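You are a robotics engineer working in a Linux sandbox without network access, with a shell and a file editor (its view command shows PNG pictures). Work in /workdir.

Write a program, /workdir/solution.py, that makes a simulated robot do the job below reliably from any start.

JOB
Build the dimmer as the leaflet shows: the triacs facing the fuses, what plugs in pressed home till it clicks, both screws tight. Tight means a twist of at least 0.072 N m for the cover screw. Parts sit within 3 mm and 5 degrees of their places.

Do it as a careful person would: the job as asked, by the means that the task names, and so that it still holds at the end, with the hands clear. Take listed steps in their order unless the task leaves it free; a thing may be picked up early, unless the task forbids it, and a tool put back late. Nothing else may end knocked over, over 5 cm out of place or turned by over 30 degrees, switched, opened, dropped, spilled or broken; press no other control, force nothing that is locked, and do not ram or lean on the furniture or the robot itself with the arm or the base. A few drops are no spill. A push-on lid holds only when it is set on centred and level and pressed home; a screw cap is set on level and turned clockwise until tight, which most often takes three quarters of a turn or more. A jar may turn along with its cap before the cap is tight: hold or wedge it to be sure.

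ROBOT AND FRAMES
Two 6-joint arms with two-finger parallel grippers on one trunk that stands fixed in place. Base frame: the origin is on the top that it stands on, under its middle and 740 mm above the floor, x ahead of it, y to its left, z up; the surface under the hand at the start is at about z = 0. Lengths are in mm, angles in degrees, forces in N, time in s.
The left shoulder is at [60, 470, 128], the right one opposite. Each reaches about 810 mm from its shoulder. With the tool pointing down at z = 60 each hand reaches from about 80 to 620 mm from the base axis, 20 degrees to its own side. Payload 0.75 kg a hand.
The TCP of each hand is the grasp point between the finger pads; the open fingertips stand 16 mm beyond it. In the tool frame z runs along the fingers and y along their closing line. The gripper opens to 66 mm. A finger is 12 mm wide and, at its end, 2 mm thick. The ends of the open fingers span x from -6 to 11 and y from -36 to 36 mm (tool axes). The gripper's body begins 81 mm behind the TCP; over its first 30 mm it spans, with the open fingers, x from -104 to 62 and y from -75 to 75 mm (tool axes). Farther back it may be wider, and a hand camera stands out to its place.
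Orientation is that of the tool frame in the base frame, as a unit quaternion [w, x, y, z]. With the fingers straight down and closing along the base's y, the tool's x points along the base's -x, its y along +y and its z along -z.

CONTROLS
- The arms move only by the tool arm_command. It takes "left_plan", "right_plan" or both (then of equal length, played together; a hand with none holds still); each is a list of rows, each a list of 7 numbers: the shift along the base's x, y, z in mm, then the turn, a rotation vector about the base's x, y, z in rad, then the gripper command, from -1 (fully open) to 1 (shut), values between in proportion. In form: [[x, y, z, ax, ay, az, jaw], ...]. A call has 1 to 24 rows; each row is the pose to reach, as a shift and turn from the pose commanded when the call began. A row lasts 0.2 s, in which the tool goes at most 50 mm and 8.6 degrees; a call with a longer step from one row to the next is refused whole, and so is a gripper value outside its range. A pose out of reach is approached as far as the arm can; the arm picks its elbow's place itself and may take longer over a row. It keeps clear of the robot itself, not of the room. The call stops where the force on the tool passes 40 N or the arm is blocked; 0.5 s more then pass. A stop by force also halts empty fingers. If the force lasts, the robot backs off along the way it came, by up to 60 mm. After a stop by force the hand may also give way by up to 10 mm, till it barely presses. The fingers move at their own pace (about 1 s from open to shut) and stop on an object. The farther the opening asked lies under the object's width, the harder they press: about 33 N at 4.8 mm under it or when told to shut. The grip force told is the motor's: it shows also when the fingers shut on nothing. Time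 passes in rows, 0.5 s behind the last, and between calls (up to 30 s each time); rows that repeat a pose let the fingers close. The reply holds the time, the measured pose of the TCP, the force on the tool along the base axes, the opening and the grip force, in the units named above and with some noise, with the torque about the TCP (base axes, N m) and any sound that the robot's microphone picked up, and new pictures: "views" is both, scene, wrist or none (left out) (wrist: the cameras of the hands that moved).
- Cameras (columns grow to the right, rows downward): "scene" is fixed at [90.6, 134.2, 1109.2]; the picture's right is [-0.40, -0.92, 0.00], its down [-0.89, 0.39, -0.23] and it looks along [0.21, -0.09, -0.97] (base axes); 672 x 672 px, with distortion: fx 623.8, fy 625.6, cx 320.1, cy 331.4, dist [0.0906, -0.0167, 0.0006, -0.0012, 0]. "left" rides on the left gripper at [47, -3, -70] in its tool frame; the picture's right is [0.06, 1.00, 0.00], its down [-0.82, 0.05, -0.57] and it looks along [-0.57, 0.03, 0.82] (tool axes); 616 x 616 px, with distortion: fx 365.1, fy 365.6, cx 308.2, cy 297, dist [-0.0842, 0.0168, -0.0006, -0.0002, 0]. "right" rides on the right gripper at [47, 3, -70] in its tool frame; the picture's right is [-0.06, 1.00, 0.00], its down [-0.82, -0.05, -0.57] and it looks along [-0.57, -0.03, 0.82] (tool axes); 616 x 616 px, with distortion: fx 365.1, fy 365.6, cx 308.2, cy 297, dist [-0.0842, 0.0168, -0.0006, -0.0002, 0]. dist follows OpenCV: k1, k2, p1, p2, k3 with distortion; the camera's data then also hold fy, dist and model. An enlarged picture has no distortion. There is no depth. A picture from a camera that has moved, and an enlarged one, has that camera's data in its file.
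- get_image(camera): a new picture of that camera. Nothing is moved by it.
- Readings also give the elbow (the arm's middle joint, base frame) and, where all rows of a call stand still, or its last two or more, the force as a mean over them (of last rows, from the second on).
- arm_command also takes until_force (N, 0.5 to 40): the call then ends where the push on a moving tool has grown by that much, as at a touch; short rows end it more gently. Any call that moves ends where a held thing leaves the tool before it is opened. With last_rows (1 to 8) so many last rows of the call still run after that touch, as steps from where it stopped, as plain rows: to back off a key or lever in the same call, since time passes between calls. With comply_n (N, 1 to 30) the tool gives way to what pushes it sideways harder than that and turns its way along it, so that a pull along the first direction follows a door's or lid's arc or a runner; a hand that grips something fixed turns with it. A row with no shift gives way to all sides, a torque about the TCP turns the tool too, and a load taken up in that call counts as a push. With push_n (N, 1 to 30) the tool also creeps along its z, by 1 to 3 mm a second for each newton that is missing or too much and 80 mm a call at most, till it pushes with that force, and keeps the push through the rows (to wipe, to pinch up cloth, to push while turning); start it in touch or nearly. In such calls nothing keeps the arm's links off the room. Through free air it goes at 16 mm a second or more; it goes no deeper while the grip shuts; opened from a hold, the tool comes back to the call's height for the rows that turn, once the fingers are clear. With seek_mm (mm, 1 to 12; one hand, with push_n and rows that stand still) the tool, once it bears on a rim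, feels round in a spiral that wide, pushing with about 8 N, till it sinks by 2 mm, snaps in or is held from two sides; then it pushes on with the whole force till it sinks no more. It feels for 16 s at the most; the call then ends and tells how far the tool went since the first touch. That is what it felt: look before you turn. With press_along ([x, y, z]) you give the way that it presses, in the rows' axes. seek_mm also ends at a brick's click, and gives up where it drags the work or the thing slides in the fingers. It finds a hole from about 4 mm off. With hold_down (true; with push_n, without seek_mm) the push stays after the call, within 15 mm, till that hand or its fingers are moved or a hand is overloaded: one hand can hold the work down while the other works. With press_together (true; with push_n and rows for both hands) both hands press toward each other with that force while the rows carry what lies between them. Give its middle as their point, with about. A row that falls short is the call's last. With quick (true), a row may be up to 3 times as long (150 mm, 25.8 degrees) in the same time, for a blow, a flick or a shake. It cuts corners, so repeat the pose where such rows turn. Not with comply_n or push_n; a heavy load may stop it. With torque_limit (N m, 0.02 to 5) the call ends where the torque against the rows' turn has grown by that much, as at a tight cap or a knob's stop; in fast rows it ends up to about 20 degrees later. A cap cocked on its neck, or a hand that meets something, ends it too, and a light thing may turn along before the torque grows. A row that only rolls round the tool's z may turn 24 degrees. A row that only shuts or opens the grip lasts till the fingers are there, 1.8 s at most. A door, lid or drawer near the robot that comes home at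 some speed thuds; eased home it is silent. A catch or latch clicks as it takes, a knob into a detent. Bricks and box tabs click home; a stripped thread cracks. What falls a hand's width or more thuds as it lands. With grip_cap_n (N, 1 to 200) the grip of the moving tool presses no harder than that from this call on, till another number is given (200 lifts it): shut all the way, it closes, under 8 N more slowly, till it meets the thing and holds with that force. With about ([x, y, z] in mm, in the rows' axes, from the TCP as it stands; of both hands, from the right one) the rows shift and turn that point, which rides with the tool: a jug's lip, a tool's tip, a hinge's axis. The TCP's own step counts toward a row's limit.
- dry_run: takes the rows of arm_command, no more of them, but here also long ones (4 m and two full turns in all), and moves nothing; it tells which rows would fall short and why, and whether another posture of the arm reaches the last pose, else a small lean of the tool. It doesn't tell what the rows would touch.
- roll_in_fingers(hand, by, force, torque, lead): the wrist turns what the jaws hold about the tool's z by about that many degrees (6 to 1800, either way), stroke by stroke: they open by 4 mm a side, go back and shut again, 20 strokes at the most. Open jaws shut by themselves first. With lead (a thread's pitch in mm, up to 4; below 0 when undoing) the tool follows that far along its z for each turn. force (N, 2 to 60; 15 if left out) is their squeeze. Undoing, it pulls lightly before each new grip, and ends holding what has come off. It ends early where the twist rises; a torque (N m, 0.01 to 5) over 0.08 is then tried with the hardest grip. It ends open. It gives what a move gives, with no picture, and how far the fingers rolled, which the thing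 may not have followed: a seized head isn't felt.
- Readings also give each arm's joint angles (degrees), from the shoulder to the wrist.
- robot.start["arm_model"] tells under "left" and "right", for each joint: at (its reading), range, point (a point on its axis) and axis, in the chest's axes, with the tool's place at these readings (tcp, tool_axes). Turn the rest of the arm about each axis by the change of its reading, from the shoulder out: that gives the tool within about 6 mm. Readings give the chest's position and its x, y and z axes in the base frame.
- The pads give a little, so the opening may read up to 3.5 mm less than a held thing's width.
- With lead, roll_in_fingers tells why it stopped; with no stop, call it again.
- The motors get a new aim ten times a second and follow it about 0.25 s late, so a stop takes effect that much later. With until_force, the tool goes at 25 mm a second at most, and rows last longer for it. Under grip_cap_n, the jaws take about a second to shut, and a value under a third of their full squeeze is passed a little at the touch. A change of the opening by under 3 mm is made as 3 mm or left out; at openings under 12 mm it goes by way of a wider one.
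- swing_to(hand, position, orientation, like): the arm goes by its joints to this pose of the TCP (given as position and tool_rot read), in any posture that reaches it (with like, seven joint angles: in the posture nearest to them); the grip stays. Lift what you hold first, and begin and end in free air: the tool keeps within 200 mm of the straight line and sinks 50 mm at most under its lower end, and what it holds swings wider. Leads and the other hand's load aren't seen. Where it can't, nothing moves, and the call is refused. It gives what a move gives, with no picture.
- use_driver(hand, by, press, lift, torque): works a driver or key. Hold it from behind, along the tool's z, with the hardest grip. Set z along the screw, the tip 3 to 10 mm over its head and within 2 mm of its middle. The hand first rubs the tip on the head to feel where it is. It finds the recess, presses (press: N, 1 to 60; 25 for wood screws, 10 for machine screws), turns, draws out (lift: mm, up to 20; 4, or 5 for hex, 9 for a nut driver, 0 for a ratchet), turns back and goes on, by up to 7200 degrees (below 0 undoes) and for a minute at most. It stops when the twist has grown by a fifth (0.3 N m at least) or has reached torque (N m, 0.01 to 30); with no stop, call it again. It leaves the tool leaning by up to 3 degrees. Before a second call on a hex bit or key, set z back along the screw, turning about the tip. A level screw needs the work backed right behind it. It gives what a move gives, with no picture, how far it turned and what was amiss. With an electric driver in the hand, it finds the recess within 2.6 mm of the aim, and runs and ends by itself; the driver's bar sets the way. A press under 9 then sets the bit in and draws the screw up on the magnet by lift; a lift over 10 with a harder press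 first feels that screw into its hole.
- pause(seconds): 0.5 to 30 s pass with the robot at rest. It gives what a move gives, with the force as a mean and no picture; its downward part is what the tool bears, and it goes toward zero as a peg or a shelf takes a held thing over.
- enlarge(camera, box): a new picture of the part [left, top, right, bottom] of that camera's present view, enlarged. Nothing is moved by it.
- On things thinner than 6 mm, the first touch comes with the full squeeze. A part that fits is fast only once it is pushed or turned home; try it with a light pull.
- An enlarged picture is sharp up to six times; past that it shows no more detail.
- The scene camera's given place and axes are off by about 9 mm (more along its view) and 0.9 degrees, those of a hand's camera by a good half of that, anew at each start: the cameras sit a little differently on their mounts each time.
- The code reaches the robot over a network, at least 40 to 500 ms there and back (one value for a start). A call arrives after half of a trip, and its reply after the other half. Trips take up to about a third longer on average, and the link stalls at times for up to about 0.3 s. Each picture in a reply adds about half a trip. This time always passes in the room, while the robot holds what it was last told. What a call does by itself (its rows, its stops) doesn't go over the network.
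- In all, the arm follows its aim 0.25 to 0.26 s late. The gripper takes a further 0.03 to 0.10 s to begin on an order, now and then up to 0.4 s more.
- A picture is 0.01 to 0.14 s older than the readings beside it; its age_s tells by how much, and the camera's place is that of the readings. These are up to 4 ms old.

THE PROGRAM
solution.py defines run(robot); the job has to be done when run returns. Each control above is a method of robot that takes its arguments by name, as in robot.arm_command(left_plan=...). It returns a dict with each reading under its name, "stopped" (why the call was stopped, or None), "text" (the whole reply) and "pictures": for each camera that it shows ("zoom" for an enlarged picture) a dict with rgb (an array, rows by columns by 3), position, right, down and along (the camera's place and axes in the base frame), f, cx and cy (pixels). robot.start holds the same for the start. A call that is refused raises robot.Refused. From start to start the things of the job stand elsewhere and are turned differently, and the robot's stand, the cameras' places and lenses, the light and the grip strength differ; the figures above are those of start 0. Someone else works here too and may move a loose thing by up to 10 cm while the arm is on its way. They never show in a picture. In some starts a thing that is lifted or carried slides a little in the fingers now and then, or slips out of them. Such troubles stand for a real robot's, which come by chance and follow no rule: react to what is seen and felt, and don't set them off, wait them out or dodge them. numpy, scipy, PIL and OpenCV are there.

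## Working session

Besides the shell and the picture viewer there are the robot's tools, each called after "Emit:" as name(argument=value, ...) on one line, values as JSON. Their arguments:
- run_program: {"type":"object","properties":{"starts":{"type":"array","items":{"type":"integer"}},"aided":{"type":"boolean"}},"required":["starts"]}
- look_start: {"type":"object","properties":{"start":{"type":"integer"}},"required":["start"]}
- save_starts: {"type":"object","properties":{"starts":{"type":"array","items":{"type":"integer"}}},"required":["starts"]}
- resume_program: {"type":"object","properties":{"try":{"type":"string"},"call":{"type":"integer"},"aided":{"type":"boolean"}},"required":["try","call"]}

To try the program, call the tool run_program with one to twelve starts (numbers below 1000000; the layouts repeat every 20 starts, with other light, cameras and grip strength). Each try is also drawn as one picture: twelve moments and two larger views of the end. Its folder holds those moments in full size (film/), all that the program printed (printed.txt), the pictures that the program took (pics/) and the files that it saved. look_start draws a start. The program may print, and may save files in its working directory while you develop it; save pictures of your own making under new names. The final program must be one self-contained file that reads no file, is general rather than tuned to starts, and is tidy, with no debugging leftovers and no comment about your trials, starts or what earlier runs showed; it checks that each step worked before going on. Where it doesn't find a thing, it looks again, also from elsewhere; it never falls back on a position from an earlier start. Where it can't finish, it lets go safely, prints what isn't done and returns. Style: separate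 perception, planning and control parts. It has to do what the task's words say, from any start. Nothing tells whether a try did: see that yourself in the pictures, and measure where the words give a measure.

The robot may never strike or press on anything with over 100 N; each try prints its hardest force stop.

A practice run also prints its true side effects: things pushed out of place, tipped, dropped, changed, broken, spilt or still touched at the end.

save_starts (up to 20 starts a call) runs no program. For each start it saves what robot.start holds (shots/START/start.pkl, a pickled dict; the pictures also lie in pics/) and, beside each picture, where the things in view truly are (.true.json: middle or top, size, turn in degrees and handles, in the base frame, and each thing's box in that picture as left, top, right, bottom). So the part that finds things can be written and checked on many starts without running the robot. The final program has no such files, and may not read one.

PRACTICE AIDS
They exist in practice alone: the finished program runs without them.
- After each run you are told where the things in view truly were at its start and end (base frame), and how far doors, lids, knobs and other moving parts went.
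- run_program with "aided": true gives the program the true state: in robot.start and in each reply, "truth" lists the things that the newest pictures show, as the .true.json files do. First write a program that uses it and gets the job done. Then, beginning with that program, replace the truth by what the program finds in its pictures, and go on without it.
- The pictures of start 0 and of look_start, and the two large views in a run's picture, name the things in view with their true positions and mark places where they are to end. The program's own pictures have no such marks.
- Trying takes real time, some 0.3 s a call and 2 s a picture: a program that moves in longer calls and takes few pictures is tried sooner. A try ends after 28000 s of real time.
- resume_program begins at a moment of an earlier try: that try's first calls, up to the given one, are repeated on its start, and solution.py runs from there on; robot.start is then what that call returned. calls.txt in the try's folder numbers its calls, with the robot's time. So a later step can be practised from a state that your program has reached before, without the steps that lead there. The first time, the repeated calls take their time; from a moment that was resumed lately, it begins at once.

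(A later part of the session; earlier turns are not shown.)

```bash
cd /workdir && ls && wc -l src/*.py && cat build res lg py && ls runs 2>/dev/null | tail -30
```

```text
all_src.py
bak
build
cfg.json
exp
lg
mosaic.py
pics
py
res
runs
shots
solution.py
src
start0
   127 src/a_geometry.py
   137 src/b_solids.py
   214 src/c_models.py
    52 src/d_kinematics.py
   224 src/e_fitting.py
   260 src/f_finding.py
    54 src/g_calibration.py
   124 src/h_world.py
   348 src/i_planning.py
   214 src/j_arm.py
    99 src/k_looking.py
   219 src/l_skills.py
   116 src/m_screws.py
   166 src/n_job.py
  2354 total
#!/bin/bash
# ./build [experiment files...]  -> solution.py
cd /workdir; cat src/[a-z]_*.py "$@" > solution.py; python3 -m pyflakes solution.py 2>/dev/null; python3 -c "import ast;ast.parse(open('/workdir/solution.py').read())"
#!/bin/bash
# ./res RUNDIR CALL SEATS  -> cfg + build
cd /workdir; echo "{\"ck\":\"$1/ck_$2.pkl\",\"seats\":[$3]}" > cfg.json; [ "$1" = - ] && echo "{\"seats\":[$3]}" > cfg.json; ./build exp/harness.py exp/${4:-go}.py
#!/bin/bash
# ./lg RUN [exclude-regex]
grep -vE "cand|    app${2:+|$2}" /workdir/runs/$1*/log.txt | sed -E 's/ +/ /g; s/\[ /[/g; s/ \]/]/g' | cut -c1-200
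#!/bin/bash
cd /workdir; PYTHONPATH=$PYTHONPATH:/workdir/exp exec python3 "$@"
043_start7
043_start8
043_start9
044_start0
045_start0
046_start0
047_start0
048_start0
049_start0
050_start101
050_start102
050_start103
050_start104
050_start105
050_start106
050_start107
050_start108
050_start109
050_start110
051_start0
052_start111
052_start112
052_start113
052_start114
052_start115
052_start116
052_start117
052_start118
052_start119
052_start122
```

```bash
cd /workdir && cat src/i_planning.py
```

```text
# ======================================================================================
# Planning, part 1: room for the hand
# ======================================================================================

WIDEST = 66.0
PARKED = np.array([0.0, -15.0, 92.0, 0.0, 103.0, 0.0])


class Trouble(Exception):
    """A step did not go as planned; it may be tried again."""


class Probe:
    """Points on the hand and its load, in the tool's frame; those far from the fingertips want more room."""

    FINGER = np.vstack([solid.skin(spacing) for solid, spacing in zip(finger_shape(0)[2:], (2.5, 6))])
    BODY = np.vstack([solid.skin(9) for solid in hand_shape()])

    def __init__(self, opening, load=None):
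        finger = self.FINGER + (0, opening / 2, 0)
        points = np.vstack([finger, finger * (1, -1, 1), self.BODY])
        far = 16 - points[:, 2]
        if load is not None:
            points = np.vstack([points, apply(load.local, load.kind.skin)])
            far = np.r_[far, np.zeros(len(load.kind.skin))]
        self.points, self.grades, self.lifts = points, np.searchsorted((25, 60), far), 0.5 + 0.05 * far
        self.marks = points[np.r_[points.argmin(0), points.argmax(0)]]

    def lowest(self, tool):
        return (self.points @ tool[2, :3]).min() + tool[2, 3]


class Terrain:
    """The height of everything that one arm has to keep off, grown sideways by a series of margins."""

    MARGINS = (1, 2, 4, 7, 11)

    def __init__(self, world, arm, *left_out):
        outlines = [apply(thing.pose, solid.points) for thing in world.things for solid in thing.kind.solids
                    if solid.solid and thing not in left_out]
        outlines += [solid.points for solid in arm.fixtures()]
        heights = np.zeros(GRID_SIZE, np.float32)
        for points in sorted(outlines, key=lambda points: points[:, 2].max()):
            corners = cv2.convexHull(np.int32((points[:, 1::-1] - GRID_CORNER[::-1] - 0.5) * 16))
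            cv2.fillConvexPoly(heights, corners, float(points[:, 2].max()), shift=4)
        heights = np.maximum(heights, world.strange_heights())
        self.layers = np.array([cv2.dilate(heights, cv2.getStructuringElement(cv2.MORPH_ELLIPSE, (2 * r + 1, 2 * r + 1)))
                                for r in self.MARGINS])

    def under(self, points, grades):
        cells = np.clip(points[:, :2] - GRID_CORNER, 0, GRID_SIZE - 1).astype(int)
        return self.layers[grades, cells[:, 0], cells[:, 1]]

    def clearance(self, probe, tool, extra=0):
        """How far the hand could sink at a pose; `extra` (0 to 2) asks for wider margins."""
        points = apply(tool, probe.points)
        return (points[:, 2] - probe.lifts - self.under(points, probe.grades + extra)).min()


def raised(arm, tool, rise):
    """Joint angles that lift the tool from a pose, as straight up as the arm's reach lets them."""
    outward = unit((tool[:3, 3] - SHOULDERS[arm.side]) * (1, 1, 0))
    for share in (0.0, -0.15, 0.15, -0.3, 0.3, -0.5, 0.5, -0.8, 0.8):
        higher = arm.reach(moved(tool, rise * (UP + share * outward)))
        if higher is not None:
            return higher
    return None


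def tucked(arm, joints):
    """The same posture with the hand at a middle distance from the shoulder, where it can swing freely."""
    tool = forward(arm.side, joints)
    outward = (tool[:3, 3] - SHOULDERS[arm.side]) * (1, 1, 0)
    for radius in (280, 330, 380, 430, 480):
        nearer = arm.reach(moved(tool, unit(outward) * radius - outward))
        if nearer is not None:
            return nearer
    return joints


def stations(arm, probe, joints):
    """Postures by which the hand may leave or reach one: ever higher over it, and drawn in to where it swings freely."""
    tool, over = forward(arm.side, joints), [joints]
    for rise in np.subtract((30, 55, 80, 105, 130, 160, 200), probe.lowest(tool)):
        if rise > 0:
            higher = raised(arm, tool, rise)
            over.append(over[-1] - (0, 4, 0, 0, 0, 0) if higher is None else higher)
    return [*over, *(tucked(arm, each) for each in over), *(over[-1] + (swing, 0, 0, 0, 0, 0) for swing in (-9, 9)),
            np.r_[joints[0], PARKED[1:5], joints[5]]]


def cheapest_path(costs, goal, passable):
    """The nodes after the first on the cheapest way to a goal; asks whether a leg is passable only when that matters."""
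    costs, passable = costs.copy(), functools.cache(passable)
    while True:
        distances, onward = dijkstra(costs, indices=goal, return_predecessors=True)
        if distances[0] == math.inf:
            return None
        path = [0]
        while path[-1] != goal:
            path.append(onward[path[-1]])
        blocked = next((leg for leg in zip(path, path[1:]) if not passable(*leg)), None)
        if blocked is None:
            return path[1:]
        costs[blocked] = costs[blocked[::-1]] = math.inf


def route(arm, terrain, probe, start, goal):
    """Waypoints in joint space; the farther the hand is aside from both ends of its way, the more room it keeps."""
    ends = [forward(arm.side, joints) for joints in (start, goal)]
    marks = np.array([apply(end, probe.marks) for end in ends])
    least = [min(terrain.clearance(probe, end), 0.0) - 0.5 for end in ends]
    first = stations(arm, probe, start)
    nodes = np.array(first + stations(arm, probe, goal))

    def free(joints, bands):
        tool = forward(arm.side, joints)
        aside = np.linalg.norm((apply(tool, probe.marks) - marks)[..., :2], axis=2).max(1)
        extra = np.searchsorted(bands, aside.min())
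        return (terrain.clearance(probe, tool, extra) > (least[aside.argmin()], 10, 18)[extra]
                and (extra < 2 or arm.clear_of_post(joints)))

    def passable(bands, i, j):
        legs = np.linspace(nodes[i], nodes[j], 2 + int(np.abs(nodes[j] - nodes[i]).max() / 1.5))
        return all(free(joints, bands) for joints in (*legs[::-4], *legs))

    far = np.array([norm((forward(arm.side, joints)[:3, 3] - SHOULDERS[arm.side])[:2]) > 530 for joints in nodes])
    steps = nodes[:, None] - nodes
    wide_swings = (far | far[:, None]) & (np.abs(steps[..., 0]) > 30)
    costs = 12 + np.linalg.norm(steps * (1, 1, 1, 0.6, 0.6, 0.4), axis=2) + 150 * wide_swings
    for bands in ((7, 25), (25, 60)):
        path = cheapest_path(costs, len(first), functools.partial(passable, bands))
        if path:
            return list(nodes[path])
    raise Trouble("no free way")


def posture(side, point, out, aside, roll):
    """An orientation of the tool over a point: leaning outward and aside, and rolled about its fingers."""
    return rot_z(heading(point - SHOULDERS[side])) @ rot_x(aside) @ rot_y(-out) @ rot_z(roll) @ rot_y(180)


def viewpoints(arm, terrain, point, distance):
    """Joint angles at which the hand camera sees a point from a distance, each with its line of sight."""
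    probe, found = Probe(WIDEST), []
    for angles in itertools.product((-15, 0, 15, 30, 45, 60), (-25, 0, 25), range(-150, 151, 30)):
        turn = posture(arm.side, point, *angles)
        camera = turn @ arm.calibration.mount @ arm.calibration.told
        sight = camera[:3, :3] @ unit((0, -0.25, 1))
        tool = moved(turn, point - distance * sight - camera[:3, 3])
        joints = arm.reach(tool)
        if joints is not None and terrain.clearance(probe, tool, 2) > 20:
            found.append((joints, sight))
    return found


# ======================================================================================
# Planning, part 2: grasps, and the moves that bring a thing to its seat
# ======================================================================================

PINCH = np.array([3.6, 0.0, 11.0])
TIP_CORNERS = np.array([[-1.4, 0.0, 16.0], [8.6, 0.0, 16.0]])
LEANS = (0, -10, 10, -20, 20, -30, 30, -35, 35, -40, 40, -45, 45, -50, 50, -55)

Move = collections.namedtuple("Move", "cost arm hold opening target final")


def lean_of(tool):
    return angle_between(tool[:3, 2], -UP)


def grasps(kind, pose, steepest, aside):
    """Tool poses that pinch a resting thing across a level span, each with that span and a cost."""
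    if kind.turns:
        closings = [(s * pose[:3, k], span, 8 * k) for k, span in enumerate(kind.spans) for s in SIDES
                    if span and abs(pose[2, k]) < 0.2]
    elif abs(pose[2, 2]) > 0.9:
        closings = [(rot_z(angle)[:3, 0], kind.spans[0], 0) for angle in range(0, 360, 15)]
    else:
        closings = [(s * np.cross(pose[:3, 2], UP), kind.spans[0], 0) for s in SIDES]
    floor = apply(pose, kind.corners)[:, 2].min()
    for (closing, span, cost), lean in itertools.product(closings, LEANS):
        if abs(lean) <= steepest:
            turn = rot_z(heading(closing) - 90) @ rot_y(180 - lean)
            tool = moved(turn, apply(pose, kind.pinch) + aside * np.cross(closing, UP) - apply(turn, PINCH))
            yield moved(tool, max(0.0, floor + 1.2 - apply(tool, TIP_CORNERS)[:, 2].min()) * UP), span, cost


class Planner:
    """Chooses the next move for one thing: onto its seat if it can be, else to a better rest on the table."""

    def __init__(self, world, arms, thing):
        self.world, self.arms, self.thing, self.kind = world, arms, thing, thing.kind
        self.terrain = functools.cache(lambda arm, *left_out: Terrain(world, arm, *left_out))
        self.probe, self.known = functools.cache(Probe), {}

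    def strain(self, arm, tool, opening, *left_out):
        """What it costs to have the open hand at a pose: nothing with room all round, infinite if it can't be."""
        key = (arm, opening, left_out, (tool.round(2) + 0.0).tobytes())
            self.known[key] = math.inf
            joints, terrain, probe = arm.reach(tool), self.terrain(arm, *left_out), self.probe(opening)
            if (joints is not None and terrain.clearance(probe, tool) > 0 and arm.reach(moved(tool, 45 * UP)) is not None
                    and terrain.clearance(probe, tool, 2) > -100 and arm.permitted(joints, probe)):
                cramped = sum(terrain.clearance(probe, tool, extra) < 0 for extra in (1, 2))
                margins = np.minimum(joints - arm.offsets - LOWEST, HIGHEST - joints + arm.offsets)
                self.known[key] = 7 * cramped + np.maximum((5, 5, 14, 10, 14, 8) - margins, 0).sum()

    def holds(self, arm, pose, steepest, *left_out, asides=(0,)):
        """The ways to pick the thing up at a pose: cost, the thing's pose in the hand, and the opening before."""
        if self.thing.carrier is arm and not left_out:
            return [(0.0, self.thing.local, arm.opening + 14)]
        found = []
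        for aside in asides:
            for tool, span, cost in grasps(self.kind, pose, steepest, aside):
                strain, opening = min((self.strain(arm, tool, span + spare, *left_out) + toll, span + spare)
                                      for spare, toll in ((14, 0), (7, 9)))
                cost += sum(30 for other in self.world.tried if all(np.less(gap(other, tool), (15, 25))))
                if strain < math.inf:
                    found.append((strain + cost + 0.12 * lean_of(tool) + 2 * abs(aside), inverse(tool) @ pose, opening))
        return found

    def pairings(self, arm, holds, target, steepest, final):
        """The moves that carry the thing to a target pose, or to one that looks the same."""
        targets = target @ np.array(self.kind.symmetries)
        slant = 0.4 if final and self.kind is FUSE else 0.07
        for cost, hold, opening in holds:
            tools = targets @ inverse(hold)
            upright = (np.abs(tools[:, 2, 1]) < slant) & (-tools[:, 2, 2] > math.cos(math.radians(steepest)))
            for alike, tool in zip(targets[upright], tools[upright]):
                strain = self.strain(arm, tool, self.kind.span(hold) + 6, self.thing)
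                if strain < math.inf:
                    yield Move(cost + strain + (0.3 if final else 0.1) * lean_of(tool), arm, hold, opening, alike, final)

    def onto_seat(self, pose, seat, goal, *left_out):
        arm, steepest = self.arms[0], 55 if self.kind is SCREW else seat.steepest
        holds = self.holds(arm, pose, steepest, *left_out)
        return min(self.pairings(arm, holds, goal, seat.steepest, True), key=lambda move: move.cost, default=None)

    def spots(self, arm):
        """Free places on the table within an arm's reach, the best for the left arm first."""
        heights = self.terrain(arm, self.thing).layers[0]
        room = cv2.distanceTransform(np.uint8(heights < 0.5), cv2.DIST_L2, 3)[::20, ::20].ravel()
        places = np.indices(heights[::20, ::20].shape).reshape(2, -1).T * 20 + GRID_CORNER
        own, left = (np.linalg.norm(places - SHOULDERS[side][:2], axis=1) for side in (arm.side, "left"))
        near = np.linalg.norm(places - self.thing.pose[:2, 3], axis=1)
        costs = 0.3 * np.maximum(75 - room, 0) + 0.08 * np.maximum(np.abs(left - 370) - 70, 0) + 0.02 * near
        usable = (room > min(self.kind.radius + 8, 66)) & (own < 650) & (near > 15)
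        return sorted(zip(costs[usable], map(tuple, places[usable])))

    def promising(self, pose, seat, goal):
        """Whether the left arm could go on from a rest: onto the seat, or by tipping the thing a quarter turn."""
        if self.onto_seat(pose, seat, goal, self.thing):
            return True
        return tilt(self.kind, pose, goal) > 85 and any(
            inverse(hold)[2, 2] < -0.6 or (pose[2, 2] < -0.9 and abs(inverse(hold)[2, 2]) < 0.8)
            for _, hold, _ in self.holds(self.arms[0], pose, 55, self.thing))

    def onto_table(self, arm, rests, seat, goal):
        """The cheapest of the first few moves that leave the thing at a promising rest."""
        steepest, found = 55 if self.kind.radius < 50 else 31, []
        for share in (0.0, 0.27, 0.45):
            aside = share * min(self.kind.radius, 22)
            holds = self.holds(arm, self.thing.pose, steepest, asides={-aside, aside})
            if holds:
                break
        terrain, tried = self.terrain(arm, self.thing), 0
        for cost, spot in self.spots(arm) if holds else ():
            for rest, yaw in itertools.product(rests, range(0, 360, 20)):
                target = shift(*spot) @ rot_z(yaw) @ rest
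                if terrain.under(apply(target, self.kind.skin), 3).max() < 0.5:
                    tried += 1
                    move = min(self.pairings(arm, holds, target, steepest, False), key=lambda move: move.cost, default=None)
                    if move and self.promising(target, seat, goal):
                        found.append(move._replace(cost=move.cost + cost))
            if len(found) > 12 or tried > 1500:
                break
        return min(found, key=lambda move: move.cost, default=None)

    def next_move(self, seat, goal):
        move, now = self.onto_seat(self.thing.pose, seat, goal), tilt(self.kind, self.thing.pose, goal)
        tilts = {rest.tobytes(): round(tilt(self.kind, rest, goal) / 45) for rest in self.kind.rests}
        for level, arm in itertools.product(sorted(set(tilts.values())), self.arms):
            if move is None and now / 45 - 2.5 < level < now / 45 + 0.5:
                move = self.onto_table(arm, [rest for rest in self.kind.rests if tilts[rest.tobytes()] == level], seat, goal)
        return move

    def drag(self, holder, seat, goal):
        """A move that draws the holder, with the thing on it, a short way to where the thing can be taken."""
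        arm, helper = self.arms[0], Planner(self.world, self.arms, holder)
        holds = sorted(helper.holds(arm, holder.pose, 30, asides=(-22, 22)), key=lambda hold: hold[0])
        outward = heading(holder.pose[:3, 3] - SHOULDERS[arm.side])
        for length, turn in itertools.product((38, 28, 18), (0, -20, 20, -40, 40, -60, 60)):
            way = length * rot_z(outward + turn)[:3, 0]
            swept = np.vstack([apply(moved(holder.pose, share * way), holder.kind.skin) for share in (0.5, 1.0)])
            if (self.terrain(arm, self.thing, holder).under(swept, 1).max() < 0.5
                    and self.onto_seat(moved(self.thing.pose, way), seat, goal, self.thing, holder)):
                for cost, hold, opening in holds:
                    if all(self.strain(arm, moved(holder.pose, share * way) @ inverse(hold), opening, self.thing, holder)
                           < math.inf for share in (0.5, 1.0)):
                        return Move(cost, arm, hold, opening, moved(holder.pose, way), False)
        return None

    def poke(self):
        """A pose of the shut fingertips on the thing's top, aslant to any ribs on it."""
        pose, arm = self.thing.pose, self.arms[0]
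        top = np.r_[pose[:2, 3], apply(pose, self.kind.corners)[:, 2].max()]
        turns = [rot_z(heading(self.thing.carrier.pose[:3, 0]) + yaw) @ rot_x(aside) @ rot_y(180 - lean)
                 for yaw in (45, 135, 225, 315) for lean in (0, -8, 8, -16, 16) for aside in (0, -8, 8)]
        tools = [moved(turn, top - apply(turn, TIP_CORNERS.mean(0))) for turn in turns]
        return min(tools, key=lambda tool: min(self.strain(arm, moved(tool, -2 * UP), 0.0, self.thing), 500) + lean_of(tool))

    def swivel(self):
        """A pose of the tool at which the held screwdriver would lie along the fingers with its tip on free table."""
        arm, found = self.arms[0], []
        terrain, probe = self.terrain(arm, self.thing), self.probe(arm.opening)
        slant = rot_y(180 + math.copysign(60, self.thing.local[0, 2]))
        length = norm(apply(self.thing.local, DRIVER_TIP) - PINCH)
        for _, spot in self.spots(arm):
            for yaw in range(0, 360, 20):
                end = shift(*spot, 0.7) @ rot_z(yaw) @ slant @ shift(*-PINCH - length * UP)
                start = moved(end, (*spot, 1) - apply(end @ self.thing.local, DRIVER_TIP))
                joints = [arm.reach(tool) for tool in (start, end, moved(start, 40 * UP))]
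                if (all(each is not None and arm.permitted(each, probe) for each in joints)
                        and min(terrain.clearance(probe, tool, 2) for tool in (start, end)) > 10
                        and terrain.under(apply(end, PINCH + np.outer(np.arange(0, length, 5), UP)), 4).max() < 1):
                    found.append((sum(abs(each[3]) + abs(each[4] - 70) for each in joints), end))
            if len(found) > 60:
                break
        return min(found, key=lambda pair: pair[0], default=(0, None))[1], length

    def driver_grasp(self, pose):
        """The hold on the screwdriver at a pose that is most nearly along it, from behind."""
        arm = self.arms[0]
        holds = [(cost + 150 * hold[2, 2], hold, opening) for cost, hold, opening in self.holds(arm, pose, 55, self.thing)
                 if hold[2, 2] < -0.45]
        if not holds:
            raise Trouble("no way to take the screwdriver")
        cost, hold, opening = min(holds, key=lambda entry: entry[0])
        return Move(cost, arm, hold, opening, pose, False)


def tilt(kind, pose, goal):
    """By how many degrees a thing has to be tipped to stand as it does at its goal."""
    return min(angle_between(pose[2, :3], (goal @ alike)[2, :3]) for alike in kind.symmetries)
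```

```bash
cd /workdir && cat src/n_job.py src/h_world.py; cat exp/t_dry.py exp/harness.py exp/go.py
```

```text
# ======================================================================================
# The job
# ======================================================================================

TRIES = 8


class Builder(Fitter):
    """Goes through the leaflet step by step, and starts a step afresh where it goes wrong."""

    def __init__(self, robot):
        super().__init__(robot)
        self.seats = leaflet()

    def steps(self):
        """What is to be done, in order: words for it, the action and what it is done to."""
        steps = [("find the parts", self.survey)]
        for seat in self.seats:
            steps.append((f"fit the {seat.kind.name}", self.fill, seat))
        screws = [seat for seat in self.seats if seat.kind is SCREW]
        knobs = sum(seat.kind is KNOB for seat in self.seats)
        steps[-knobs:-knobs] = [*(("run the screw down", self.screw_in, seat) for seat in screws),
                                *(("tighten the screw", self.screw_tight, seat) for seat in screws),
                                ("put the screwdriver back", self.return_driver)]
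        return steps

    def survey(self):
        self.world.things = [self.find_base()]
        self.left.calibration.sightings.clear()
        self.calibrate(self.left, self.world.things[0], 7)
        self.world.take_stock(self.sweep(), unusual=False)
        if any(map(self.world.missing, STOCK)):
            self.world.take_stock(self.sweep(95))

    def last_place(self):
        return (self.handled or self.world.topmost()).pose[:3, 3]

    def engage(self, arm):
        """Clears the table for one arm; says whether that arm was ready to work."""
        self.park(arm.partner)
        if len(arm.calibration.sightings) >= 3:
            return True
        self.calibrate(arm, (self.world.loose(BOARD) or [self.world.topmost()])[0], 6)
        return False

    def choose(self, seat, goal):
        """The thing to go into a seat and the next move for it, or else a move for the holder that it lies on."""
        if not self.world.loose(seat.kind):
            self.park(self.right)
        things = sorted(self.search(seat.kind, self.last_place()),
                        key=lambda thing: (thing is not self.handled, round(tilt(thing.kind, thing.pose, goal) / 45)))
        for thing in things:
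            move = Planner(self.world, (self.left, self.right), thing).next_move(seat, goal)
            if move:
                return thing, thing, move
        for thing, holder in itertools.product(things, self.world.all_of(HOLDER)):
            move = gap(thing.pose, holder.pose)[0] < 35 and Planner(self.world, (self.left,), thing).drag(holder, seat, goal)
            if move:
                return thing, holder, move
        self.handled = things[0]
        self.world.doubt(things[0])
        raise Trouble(f"there is no way to take the {seat.kind.name}")

    def fill(self, seat):
        """Brings a thing into a seat, setting it down on the way where it has to be turned or handed on."""
        carrier = self.world.all_of(seat.carrier)[0]
        for _ in range(12):
            self.handled, thing, move = self.choose(seat, carrier.pose @ seat.pose)
            arm = move.arm
            P('MOVE', arm.side, thing.kind.name, thing.pose[:3, 3], 'cost', round(move.cost), 'lean', round(lean_of(thing.pose @ inverse(move.hold))), round(lean_of(move.target @ inverse(move.hold))), move.final or move.target[:3, 3]) #dev
            if not self.engage(arm):
                continue
            if thing.kind is HOLDER:
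                self.drag(thing, self.handled, move)
                continue
            if move.final and thing.kind in LARGE:
                place = inverse(carrier.pose) @ move.target
                self.hover(arm, moved(move.target @ inverse(move.hold), 50 * UP))
                move = move._replace(target=self.measure_carrier(arm.look(), carrier) @ place)
            if self.take(thing, move):
                arm.rise(20)
                if move.final:
                    self.insert(move, seat, carrier)
                    seat.thing = thing
                    return
                self.set_down(move)
        raise Trouble(f"the {seat.kind.name} does not get to its seat")

    def screw_in(self, seat):
        self.handled = seat.thing
        self.run_down(seat.thing)

    def screw_tight(self, seat):
        if self.left.load is None:
            self.take_driver(self.last_place())
        self.tighten(seat.thing)

    def return_driver(self):
        """Lays the screwdriver down, and sees that it lies where it did."""
        for _ in range(3):
            if self.left.load is not None:
                self.put_back(self.left)
            self.world.take_stock(self.views_of([self.driver_home[:2, 3]]))
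            pose = self.search(DRIVER, self.last_place())[0].pose
            P('  driver lies', gap(pose, self.driver_home)[0], angle_between(pose[:3, 2], self.driver_home[:3, 2])) #dev
            if gap(pose, self.driver_home)[0] < 35 and angle_between(pose[:3, 2], self.driver_home[:3, 2]) < 20:
                return
            self.take_driver(self.last_place())
        raise Trouble("the screwdriver is not back in its place")

    def free(self, arm):
        """Gets a hand clear and empty."""
        if arm.load is None:
            arm.grip(max(arm.wanted_opening, arm.opening + 8))
        if arm.pose[2, 3] < 200:
            arm.rise(35)
        if arm.load is not None and arm.opening < 1:
            P('  dropped', arm.load.kind.name) #dev
            self.world.things.remove(arm.load)
            arm.load.ride(None)
            arm.load = None
        if arm.load is not None:
            self.put_back(arm)
        arm.set_opening(WIDEST)

    def recover(self):
        """After trouble: empties the hands, then looks again at the dimmer and at where the work was."""
        self.free(self.right)
        self.free(self.left)
        self.park(self.right)
        if len(self.left.calibration.sightings) >= 3:
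            dimmer = self.world.topmost()
            views = self.views_of([self.last_place()[:2], dimmer.pose[:2, 3]])
            for view in views[1:]:
                with contextlib.suppress(Trouble):
                    self.measure_carrier(view, dimmer, (8, 100))
            self.world.take_stock(views)

    def attempt(self, words, action, *arguments):
        """Does one step; says whether it got done."""
        self.world.tried.clear()
        for tries in range(TRIES):
            try:
                if tries:
                    self.recover()
                action(*arguments)
                return True
            except Trouble as trouble:
                print(f"Could not {words} yet: {trouble}.")
                P('TROUBLE', words, trouble) #dev
        return False

    def build(self):
        steps = self.steps()
        while steps and self.attempt(*steps[0]):
            steps.pop(0)
        for arm in (self.right, self.left):
            for action in (self.free, self.let_go, self.park):
                with contextlib.suppress(Trouble):
                    action(arm)
        print("Not done: " + ", ".join(words for words, *_ in steps) + "." if steps else "The dimmer is built.")


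def run(robot):
    Builder(robot).build()
# ======================================================================================
# Perception, part 4: what is known to be on the table
# ======================================================================================

STOCK = {BASE: 1, BOARD: 1, COVER: 1, HOLDER: 1, BLOCK: 1, DRIVER: 1, FUSE: 2, CHOKE: 2, CAPACITOR: 2, RELAY: 1, TRIAC: 2,
         TERMINAL: 2, SCREW: 2, KNOB: 2}
GRID_CORNER, GRID_SIZE, CELL = np.array([-200, -720]), np.array([1000, 1480]), 4


class Thing:
    """A thing and its pose; one that is held or fitted rides on its carrier."""

    def __init__(self, kind, pose):
        self.kind, self.carrier, self.local = kind, None, pose
        self.settled = len(kind.twins) == 1

    @property
    def pose(self):
        return self.local if self.carrier is None else self.carrier.pose @ self.local

    @pose.setter
    def pose(self, pose):
        self.local = from_twist(to_twist(pose if self.carrier is None else inverse(self.carrier.pose) @ pose))

    @property
    def root(self):
        """The lowest of the things that this one is fitted to."""
        return self.carrier.root if isinstance(self.carrier, Thing) else self

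    def ride(self, carrier):
        pose, self.carrier = self.pose, carrier
        self.pose = pose

    def come_loose(self):
        """From now on the thing lies by itself, and which way round has to be seen afresh."""
        self.ride(None)
        self.settled = len(self.kind.twins) == 1

    def overlaps(self, other):
        """Whether a good part of this thing lies inside another."""
        points = apply(inverse(other.pose) @ self.pose, 0.85 * self.kind.skin[::len(self.kind.skin) // 60 + 1])
        inside = [(points @ solid.planes[:, :3].T + solid.planes[:, 3] < 0).all(1) for solid in other.kind.solids]
        return np.any(inside, axis=0).mean() > 0.15 or norm(self.pose[:3, 3] - other.pose[:3, 3]) < 6


class World:
    """The things recognised so far, and the cells of the table that are known to bear nothing else.

    mirages: things that a close look did not bear out; tried: the grasps already tried for the present step.
    """

    def __init__(self):
        self.things, self.mirages, self.tried = [], [], []
        self.bare = np.zeros(GRID_SIZE // CELL, bool)

    def all_of(self, kind):
        return [thing for thing in self.things if thing.kind is kind]

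    def loose(self, kind):
        return [thing for thing in self.all_of(kind) if thing.carrier is None]

    def topmost(self):
        """The uppermost large part of the dimmer as it stands."""
        return next(thing for kind in (COVER, BOARD, BASE) for thing in self.all_of(kind) if thing.root.kind is BASE)

    def missing(self, kind):
        return STOCK[kind] - len(self.all_of(kind))

    def doubt(self, thing):
        self.things.remove(thing)
        self.mirages.append(thing)

    def scene(self, view, *left_out):
        """What a view should show, apart from some things."""
        return [(thing.kind.solids, thing.pose) for thing in self.things if thing not in left_out] + view.fingers

    def sights(self, views, *left_out):
        return [(view, self.scene(view, *left_out)) for view in views]

    def discover(self, views, usual=True):
        """Looks in balanced views for what is missing: large things first, as small ones may lie on them."""
        for kinds in ((BOARD, COVER, HOLDER, BLOCK, DRIVER), (FUSE, CHOKE, CAPACITOR, RELAY, TRIAC, TERMINAL, KNOB), (SCREW,)):
            found = [(score, Thing(kind, pose)) for kind in filter(self.missing, kinds)
                     for score, pose in detect(self.sights(views), kind, usual)]
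            for score, thing in sorted(found, key=lambda pair: -pair[0]):
                P('  cand', thing.kind.name, round(score, 2), thing.pose[:3, 3], self.missing(thing.kind), any(map(thing.overlaps, self.things))) #dev
                doubts = sum(other.kind is thing.kind and gap(other.pose, thing.pose)[0] < 8 for other in self.mirages)
                if score > 0.42 and doubts < 2 and self.missing(thing.kind) and not any(map(thing.overlaps, self.things)):
                    self.things.append(thing)

    def take_stock(self, views, unusual=True):
        """Drops the loose things that balanced views show to be gone, and looks for whatever is missing."""
        for thing in [thing for thing in self.things if thing.carrier is None and thing.kind is not BASE]:
            sights = self.sights(views, thing)
            if (any(exposure(view, thing.kind, thing.pose, others) > 0.8 for view, others in sights)
                    and evidence(sights, thing.kind, thing.pose) < 0.2):
                P('  gone', thing.kind.name, thing.pose[:3, 3]) #dev
                self.things.remove(thing)
        for usual in (True, False)[:1 + unusual]:
            self.discover(views, usual)
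        for view in views:
            self.note_bare(view)

    def note_bare(self, view):
        """Marks the cells at which a balanced view shows the table or a known thing."""
        cells = np.dstack([*(np.indices(self.bare.shape) + 0.5) * CELL + GRID_CORNER[:, None, None], 0.0 * self.bare])
        eye, pixels = view.pose[:3, 3], view.project(cells)
        distance = np.linalg.norm(cells - eye, axis=-1)
        seen = view.contains(pixels, 2) & (eye[2] > 0.7 * distance) & (apply(inverse(view.pose), cells)[..., 2] > 0)
        self.bare |= seen & (mismatch(sample(view.rgb, pixels), TABLE, 0.45) < 0.13)
        seen &= ~self.bare
        scene = self.scene(view)
        owner = cast(eye, (cells[seen] - eye) / distance[seen][:, None], scene)[3]
        self.bare[seen] = (owner >= 0) & (owner < len(scene) - len(view.fingers))

    def strange_heights(self):
        """How high whatever else there is may rise, judged by its breadth; one value a mm."""
        strange = cv2.morphologyEx(np.uint8(~self.bare), cv2.MORPH_OPEN, np.ones((2, 2), np.uint8))
        strange = cv2.morphologyEx(strange, cv2.MORPH_CLOSE, np.ones((5, 5), np.uint8))
        inside = np.minimum(cv2.distanceTransform(strange, cv2.DIST_L2, 3), 100) * CELL
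        heights = np.where(inside > 0, np.minimum(6 + 1.5 * inside, 100), 0)
        return np.kron(heights, np.ones((CELL, CELL))).astype(np.float32)


# kinematic dry run of the whole job from a survey checkpoint:  t_dry.py SEEDS run...
from dev import *
import dev,time,traceback
def first_ck(run):
    ck=sorted(glob.glob(glob.glob(f'/workdir/runs/{run}')[0]+'/ck_*.pkl'),key=lambda f:int(f.split('ck_')[1][:-4]))
    return ck[0].split('runs/')[1]
rng=np.random.default_rng(0)
def play(a,rows,**k):
    prev=a.aim
    for r in rows:
        p=forward(a.side,r-a.offsets); d,an=gap(prev,p); z=angle_between(prev[:3,2],p[:3,2])
        if d>50 or (an>8.6 and not(z<0.5 and an<24)): print('   LONG ROW',round(d),round(an,1),round(z,1),traceback.extract_stack()[-2].name)
        q=r-a.offsets
        if (q<(-175,-104,20,-175,-105,-175)).any() or (q>(175,70,178,175,126,175)).any(): print('   LIMIT',q,traceback.extract_stack()[-2].name)
        prev=p
    a.aim=a.read=p; a.rows=getattr(a,'rows',0)+len(rows)
    a.opening=max(a.wanted_opening,getattr(a,'stop',0))
    a.reply={'left_moment':[0,0,0.0],'left_grasp_force':0,'right_grasp_force':0}
Arm.play=play; Arm.look=lambda a:None; Arm.look_closely=lambda *a:None; Arm.twist=lambda a,d,ax,t:(a.roll(d/2,ax,4.0),True)[1]; Arm.heard_click=lambda a:True
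def measure(s,v,t): return t.pose
Handler.measure=measure; Handler.measure_load=lambda *a:None; Handler.measure_carrier=lambda s,v,c,*a:c.pose
Handler.tell_twins=lambda *a:True; Handler.check_seated=lambda *a:None
dev.balanced=lambda v:v; World.take_stock=lambda *a,**k:None
def calibrate(s,arm,thing,count):
    arm.calibration.sightings=[0]*3; arm.calibration.offsets=rng.normal(0,1,6)*OFFSET_SPREAD*0.7; s.look_at(arm,thing.pose[:3,3],320)
Lookout.calibrate=calibrate
_take=Handler.take
def take(s,thing,move):
    move.arm.stop=thing.kind.span(move.hold)-1; return _take(s,thing,move)
Handler.take=take
_rd=Fitter.run_down
def rd(s,screw): s.left.stop=8; _rd(s,screw); s.left.stop=0
Fitter.run_down=rd
_route=dev.route; FAILS=[]
def route_(arm,terrain,probe,start,goal):
    t=time.time()
    try: r=_route(arm,terrain,probe,start,goal)
    except Trouble:
        print('   NO WAY',arm.side,arm.load and arm.load.kind.name,[f.name for f in traceback.extract_stack()[-5:-2]],start,goal,forward(arm.side,start)[:3,3],forward(arm.side,goal)[:3,3])
        return [goal]
    if time.time()-t>2: print('   slow route %.1f'%(time.time()-t))
    return r
dev.route=route_
def shake(B):
    W=B.world
    for th in rng.permutation(np.array(W.things,object)):
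        if th.kind in (BASE,HOLDER,BLOCK,FUSE) or rng.random()<0.4: continue
        T=Terrain(W,B.left,th)
        for k in range(30):
            p=moved(turned(th.pose,rot_z(rng.uniform(-1,1)*(20 if th.kind.radius>50 else 180)),th.pose[:3,3]),(*rng.uniform(-70,70,2),0))
            if T.under(apply(p,th.kind.skin),3).max()<0.5: th.pose=p; break
def dry(run,seed):
    global rng
    rng=np.random.default_rng(seed); B=loadck(first_ck(run))
    if seed: shake(B)
    n=[0]; _ch=B.choose
    def choose(*a):
        r=_ch(*a); n[0]+=1
        if VERB: print('  ',r[2].arm.side,r[1].kind.name,r[1].pose[:2,3].round(),round(r[2].cost),r[2].final or r[2].target[:2,3].round())
        return r
    B.choose=choose; t=time.time()
    for i,(w,act,*args) in enumerate(B.steps()):
        if i==0 or (i==20 and B.driver_home is None): continue
        B.world.tried.clear()
        try: act(*args)
        except Trouble as e:
            print('  ',i,w,'TROUBLE',e,B.handled and B.handled.pose[:3,3])
            if args and args[0].thing is None:
                seat=args[0]; th=(B.world.loose(seat.kind) or [Thing(seat.kind,np.eye(4))])[0]
                if B.left.load: th=B.left.load
                if th not in B.world.things: B.world.things.append(th)
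                th.carrier=B.world.all_of(seat.carrier)[0]; th.local=seat.pose; seat.thing=th; B.left.load=None
    print(run,seed,'moves',n[0],'rows',B.left.rows,getattr(B.right,'rows',0),'%.0fs'%(time.time()-t),flush=True)
VERB='v' in sys.argv
if __name__=='__main__':
    for run in sys.argv[2:]:
        for seed in map(int,sys.argv[1].split(',')) if run!='v' else (): dry(run,seed)
# ---- dev harness ----
import pickle,time,traceback,os,sys,io,json
np.set_printoptions(precision=2,suppress=True,linewidth=170)
_log=open('log.txt','w')
CFG=json.load(open('/workdir/cfg.json'))
_clock=[0.0,0,0]
def P(*a): print('[%d|%.0f]'%(_clock[1],_clock[0]),*a,file=_log,flush=True)
def tw(T):
    t=to_twist(T); return np.r_[t[:3],np.degrees(t[3:])]
def pack(v):
    return dict(rgb=cv2.imencode('.png',v.rgb)[1],focal=v.focal,centre=v.centre,dist=v.dist,pose=v.pose,fingers=[(f[1],2*abs(f[0][0].points[0,1])) for f in v.fingers])
KINDS={k.name:k for k in STOCK}
_shapes={id(k.solids):k.name for k in STOCK}
def SHOW(tag,view,kind,pose,others):
    os.makedirs('show',exist_ok=True); _clock[2]+=1
    pickle.dump(dict(view=pack(view),kind=kind.name,pose=pose,others=[(_shapes[id(s)],p) for s,p in others if id(s) in _shapes]),open('show/%04d_%03d_%s.pkl'%(_clock[1],_clock[2],tag),'wb'))
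class Spy:
    def __init__(s,robot): s._r=robot; s.start=robot.start; s.Refused=robot.Refused
    def __getattr__(s,name):
        def call(**kw):
            _clock[1]+=1; r=getattr(s._r,name)(**kw); _clock[0]=r.get('clock',_clock[0])
            extra=[l for l in r['text'].split('\n') if l and not l.startswith(('left_','right_','clock','chest','left joints allow','right joints allow'))]
            if extra and name not in('get_image','enlarge'): P(name,'|'.join(extra)[:400])
            return r
        return call
class _Pk(pickle.Pickler):
    def persistent_id(s,o):
        if isinstance(o,Kind): return ('kind',o.name)
        if isinstance(o,Spy): return ('robot',)
        if isinstance(o,type) and o.__name__ in globals() and globals()[o.__name__] is o and o.__name__ not in('Rotation',): return ('class',o.__name__)
def save_state(B):
    for a in (B.left,B.right): a.reply={k:v for k,v in a.reply.items() if k!='pictures'}; a.heard=a.heard[-200:]
    _Pk(open('ck_%d.pkl'%_clock[1],'wb'),2).dump(B); P('CHECKPOINT',_clock[1])
def load_state(f,robot):
    class U(pickle.Unpickler):
        def persistent_load(s,p): return KINDS[p[1]] if p[0]=='kind' else robot if p[0]=='robot' else globals()[p[1]]
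    _clock[1]=int(f.split('ck_')[1][:-4]); B=U(open(f,'rb')).load()
    new=leaflet()
    for a in (B.left,B.right): a.__dict__.setdefault('taken',None); a.__dict__.setdefault('bias',np.zeros(3))
    for k in ('mirages','tried'): B.world.__dict__.setdefault(k,[])
    B.__dict__.setdefault('handled',None)
    for a,b in zip(new,B.seats): a.thing=b.thing
    B.seats=new
    return B
def begin(robot):
    robot=Spy(robot); cfg=CFG
    if cfg.get('ck'): return load_state('/workdir/runs/'+cfg['ck'],robot),cfg
    return Builder(robot),cfg
import resource
_steps,_attempt=Builder.steps,Builder.attempt
def steps(self): return [(f'{i} {s[0]}',*s[1:]) for i,s in enumerate(_steps(self)) if not CFG.get('seats') or i in CFG['seats']]
def attempt(self,words,*a):
    P('STEP',words); r=_attempt(self,words,*a)
    if r: save_state(self)
    return r
Builder.steps,Builder.attempt=steps,attempt
def run(robot):
    try: begin(robot)[0].build()
    except Exception: P(traceback.format_exc())
    P('END rss',resource.getrusage(0).ru_maxrss//1024,'cpu',round(time.process_time()))
```

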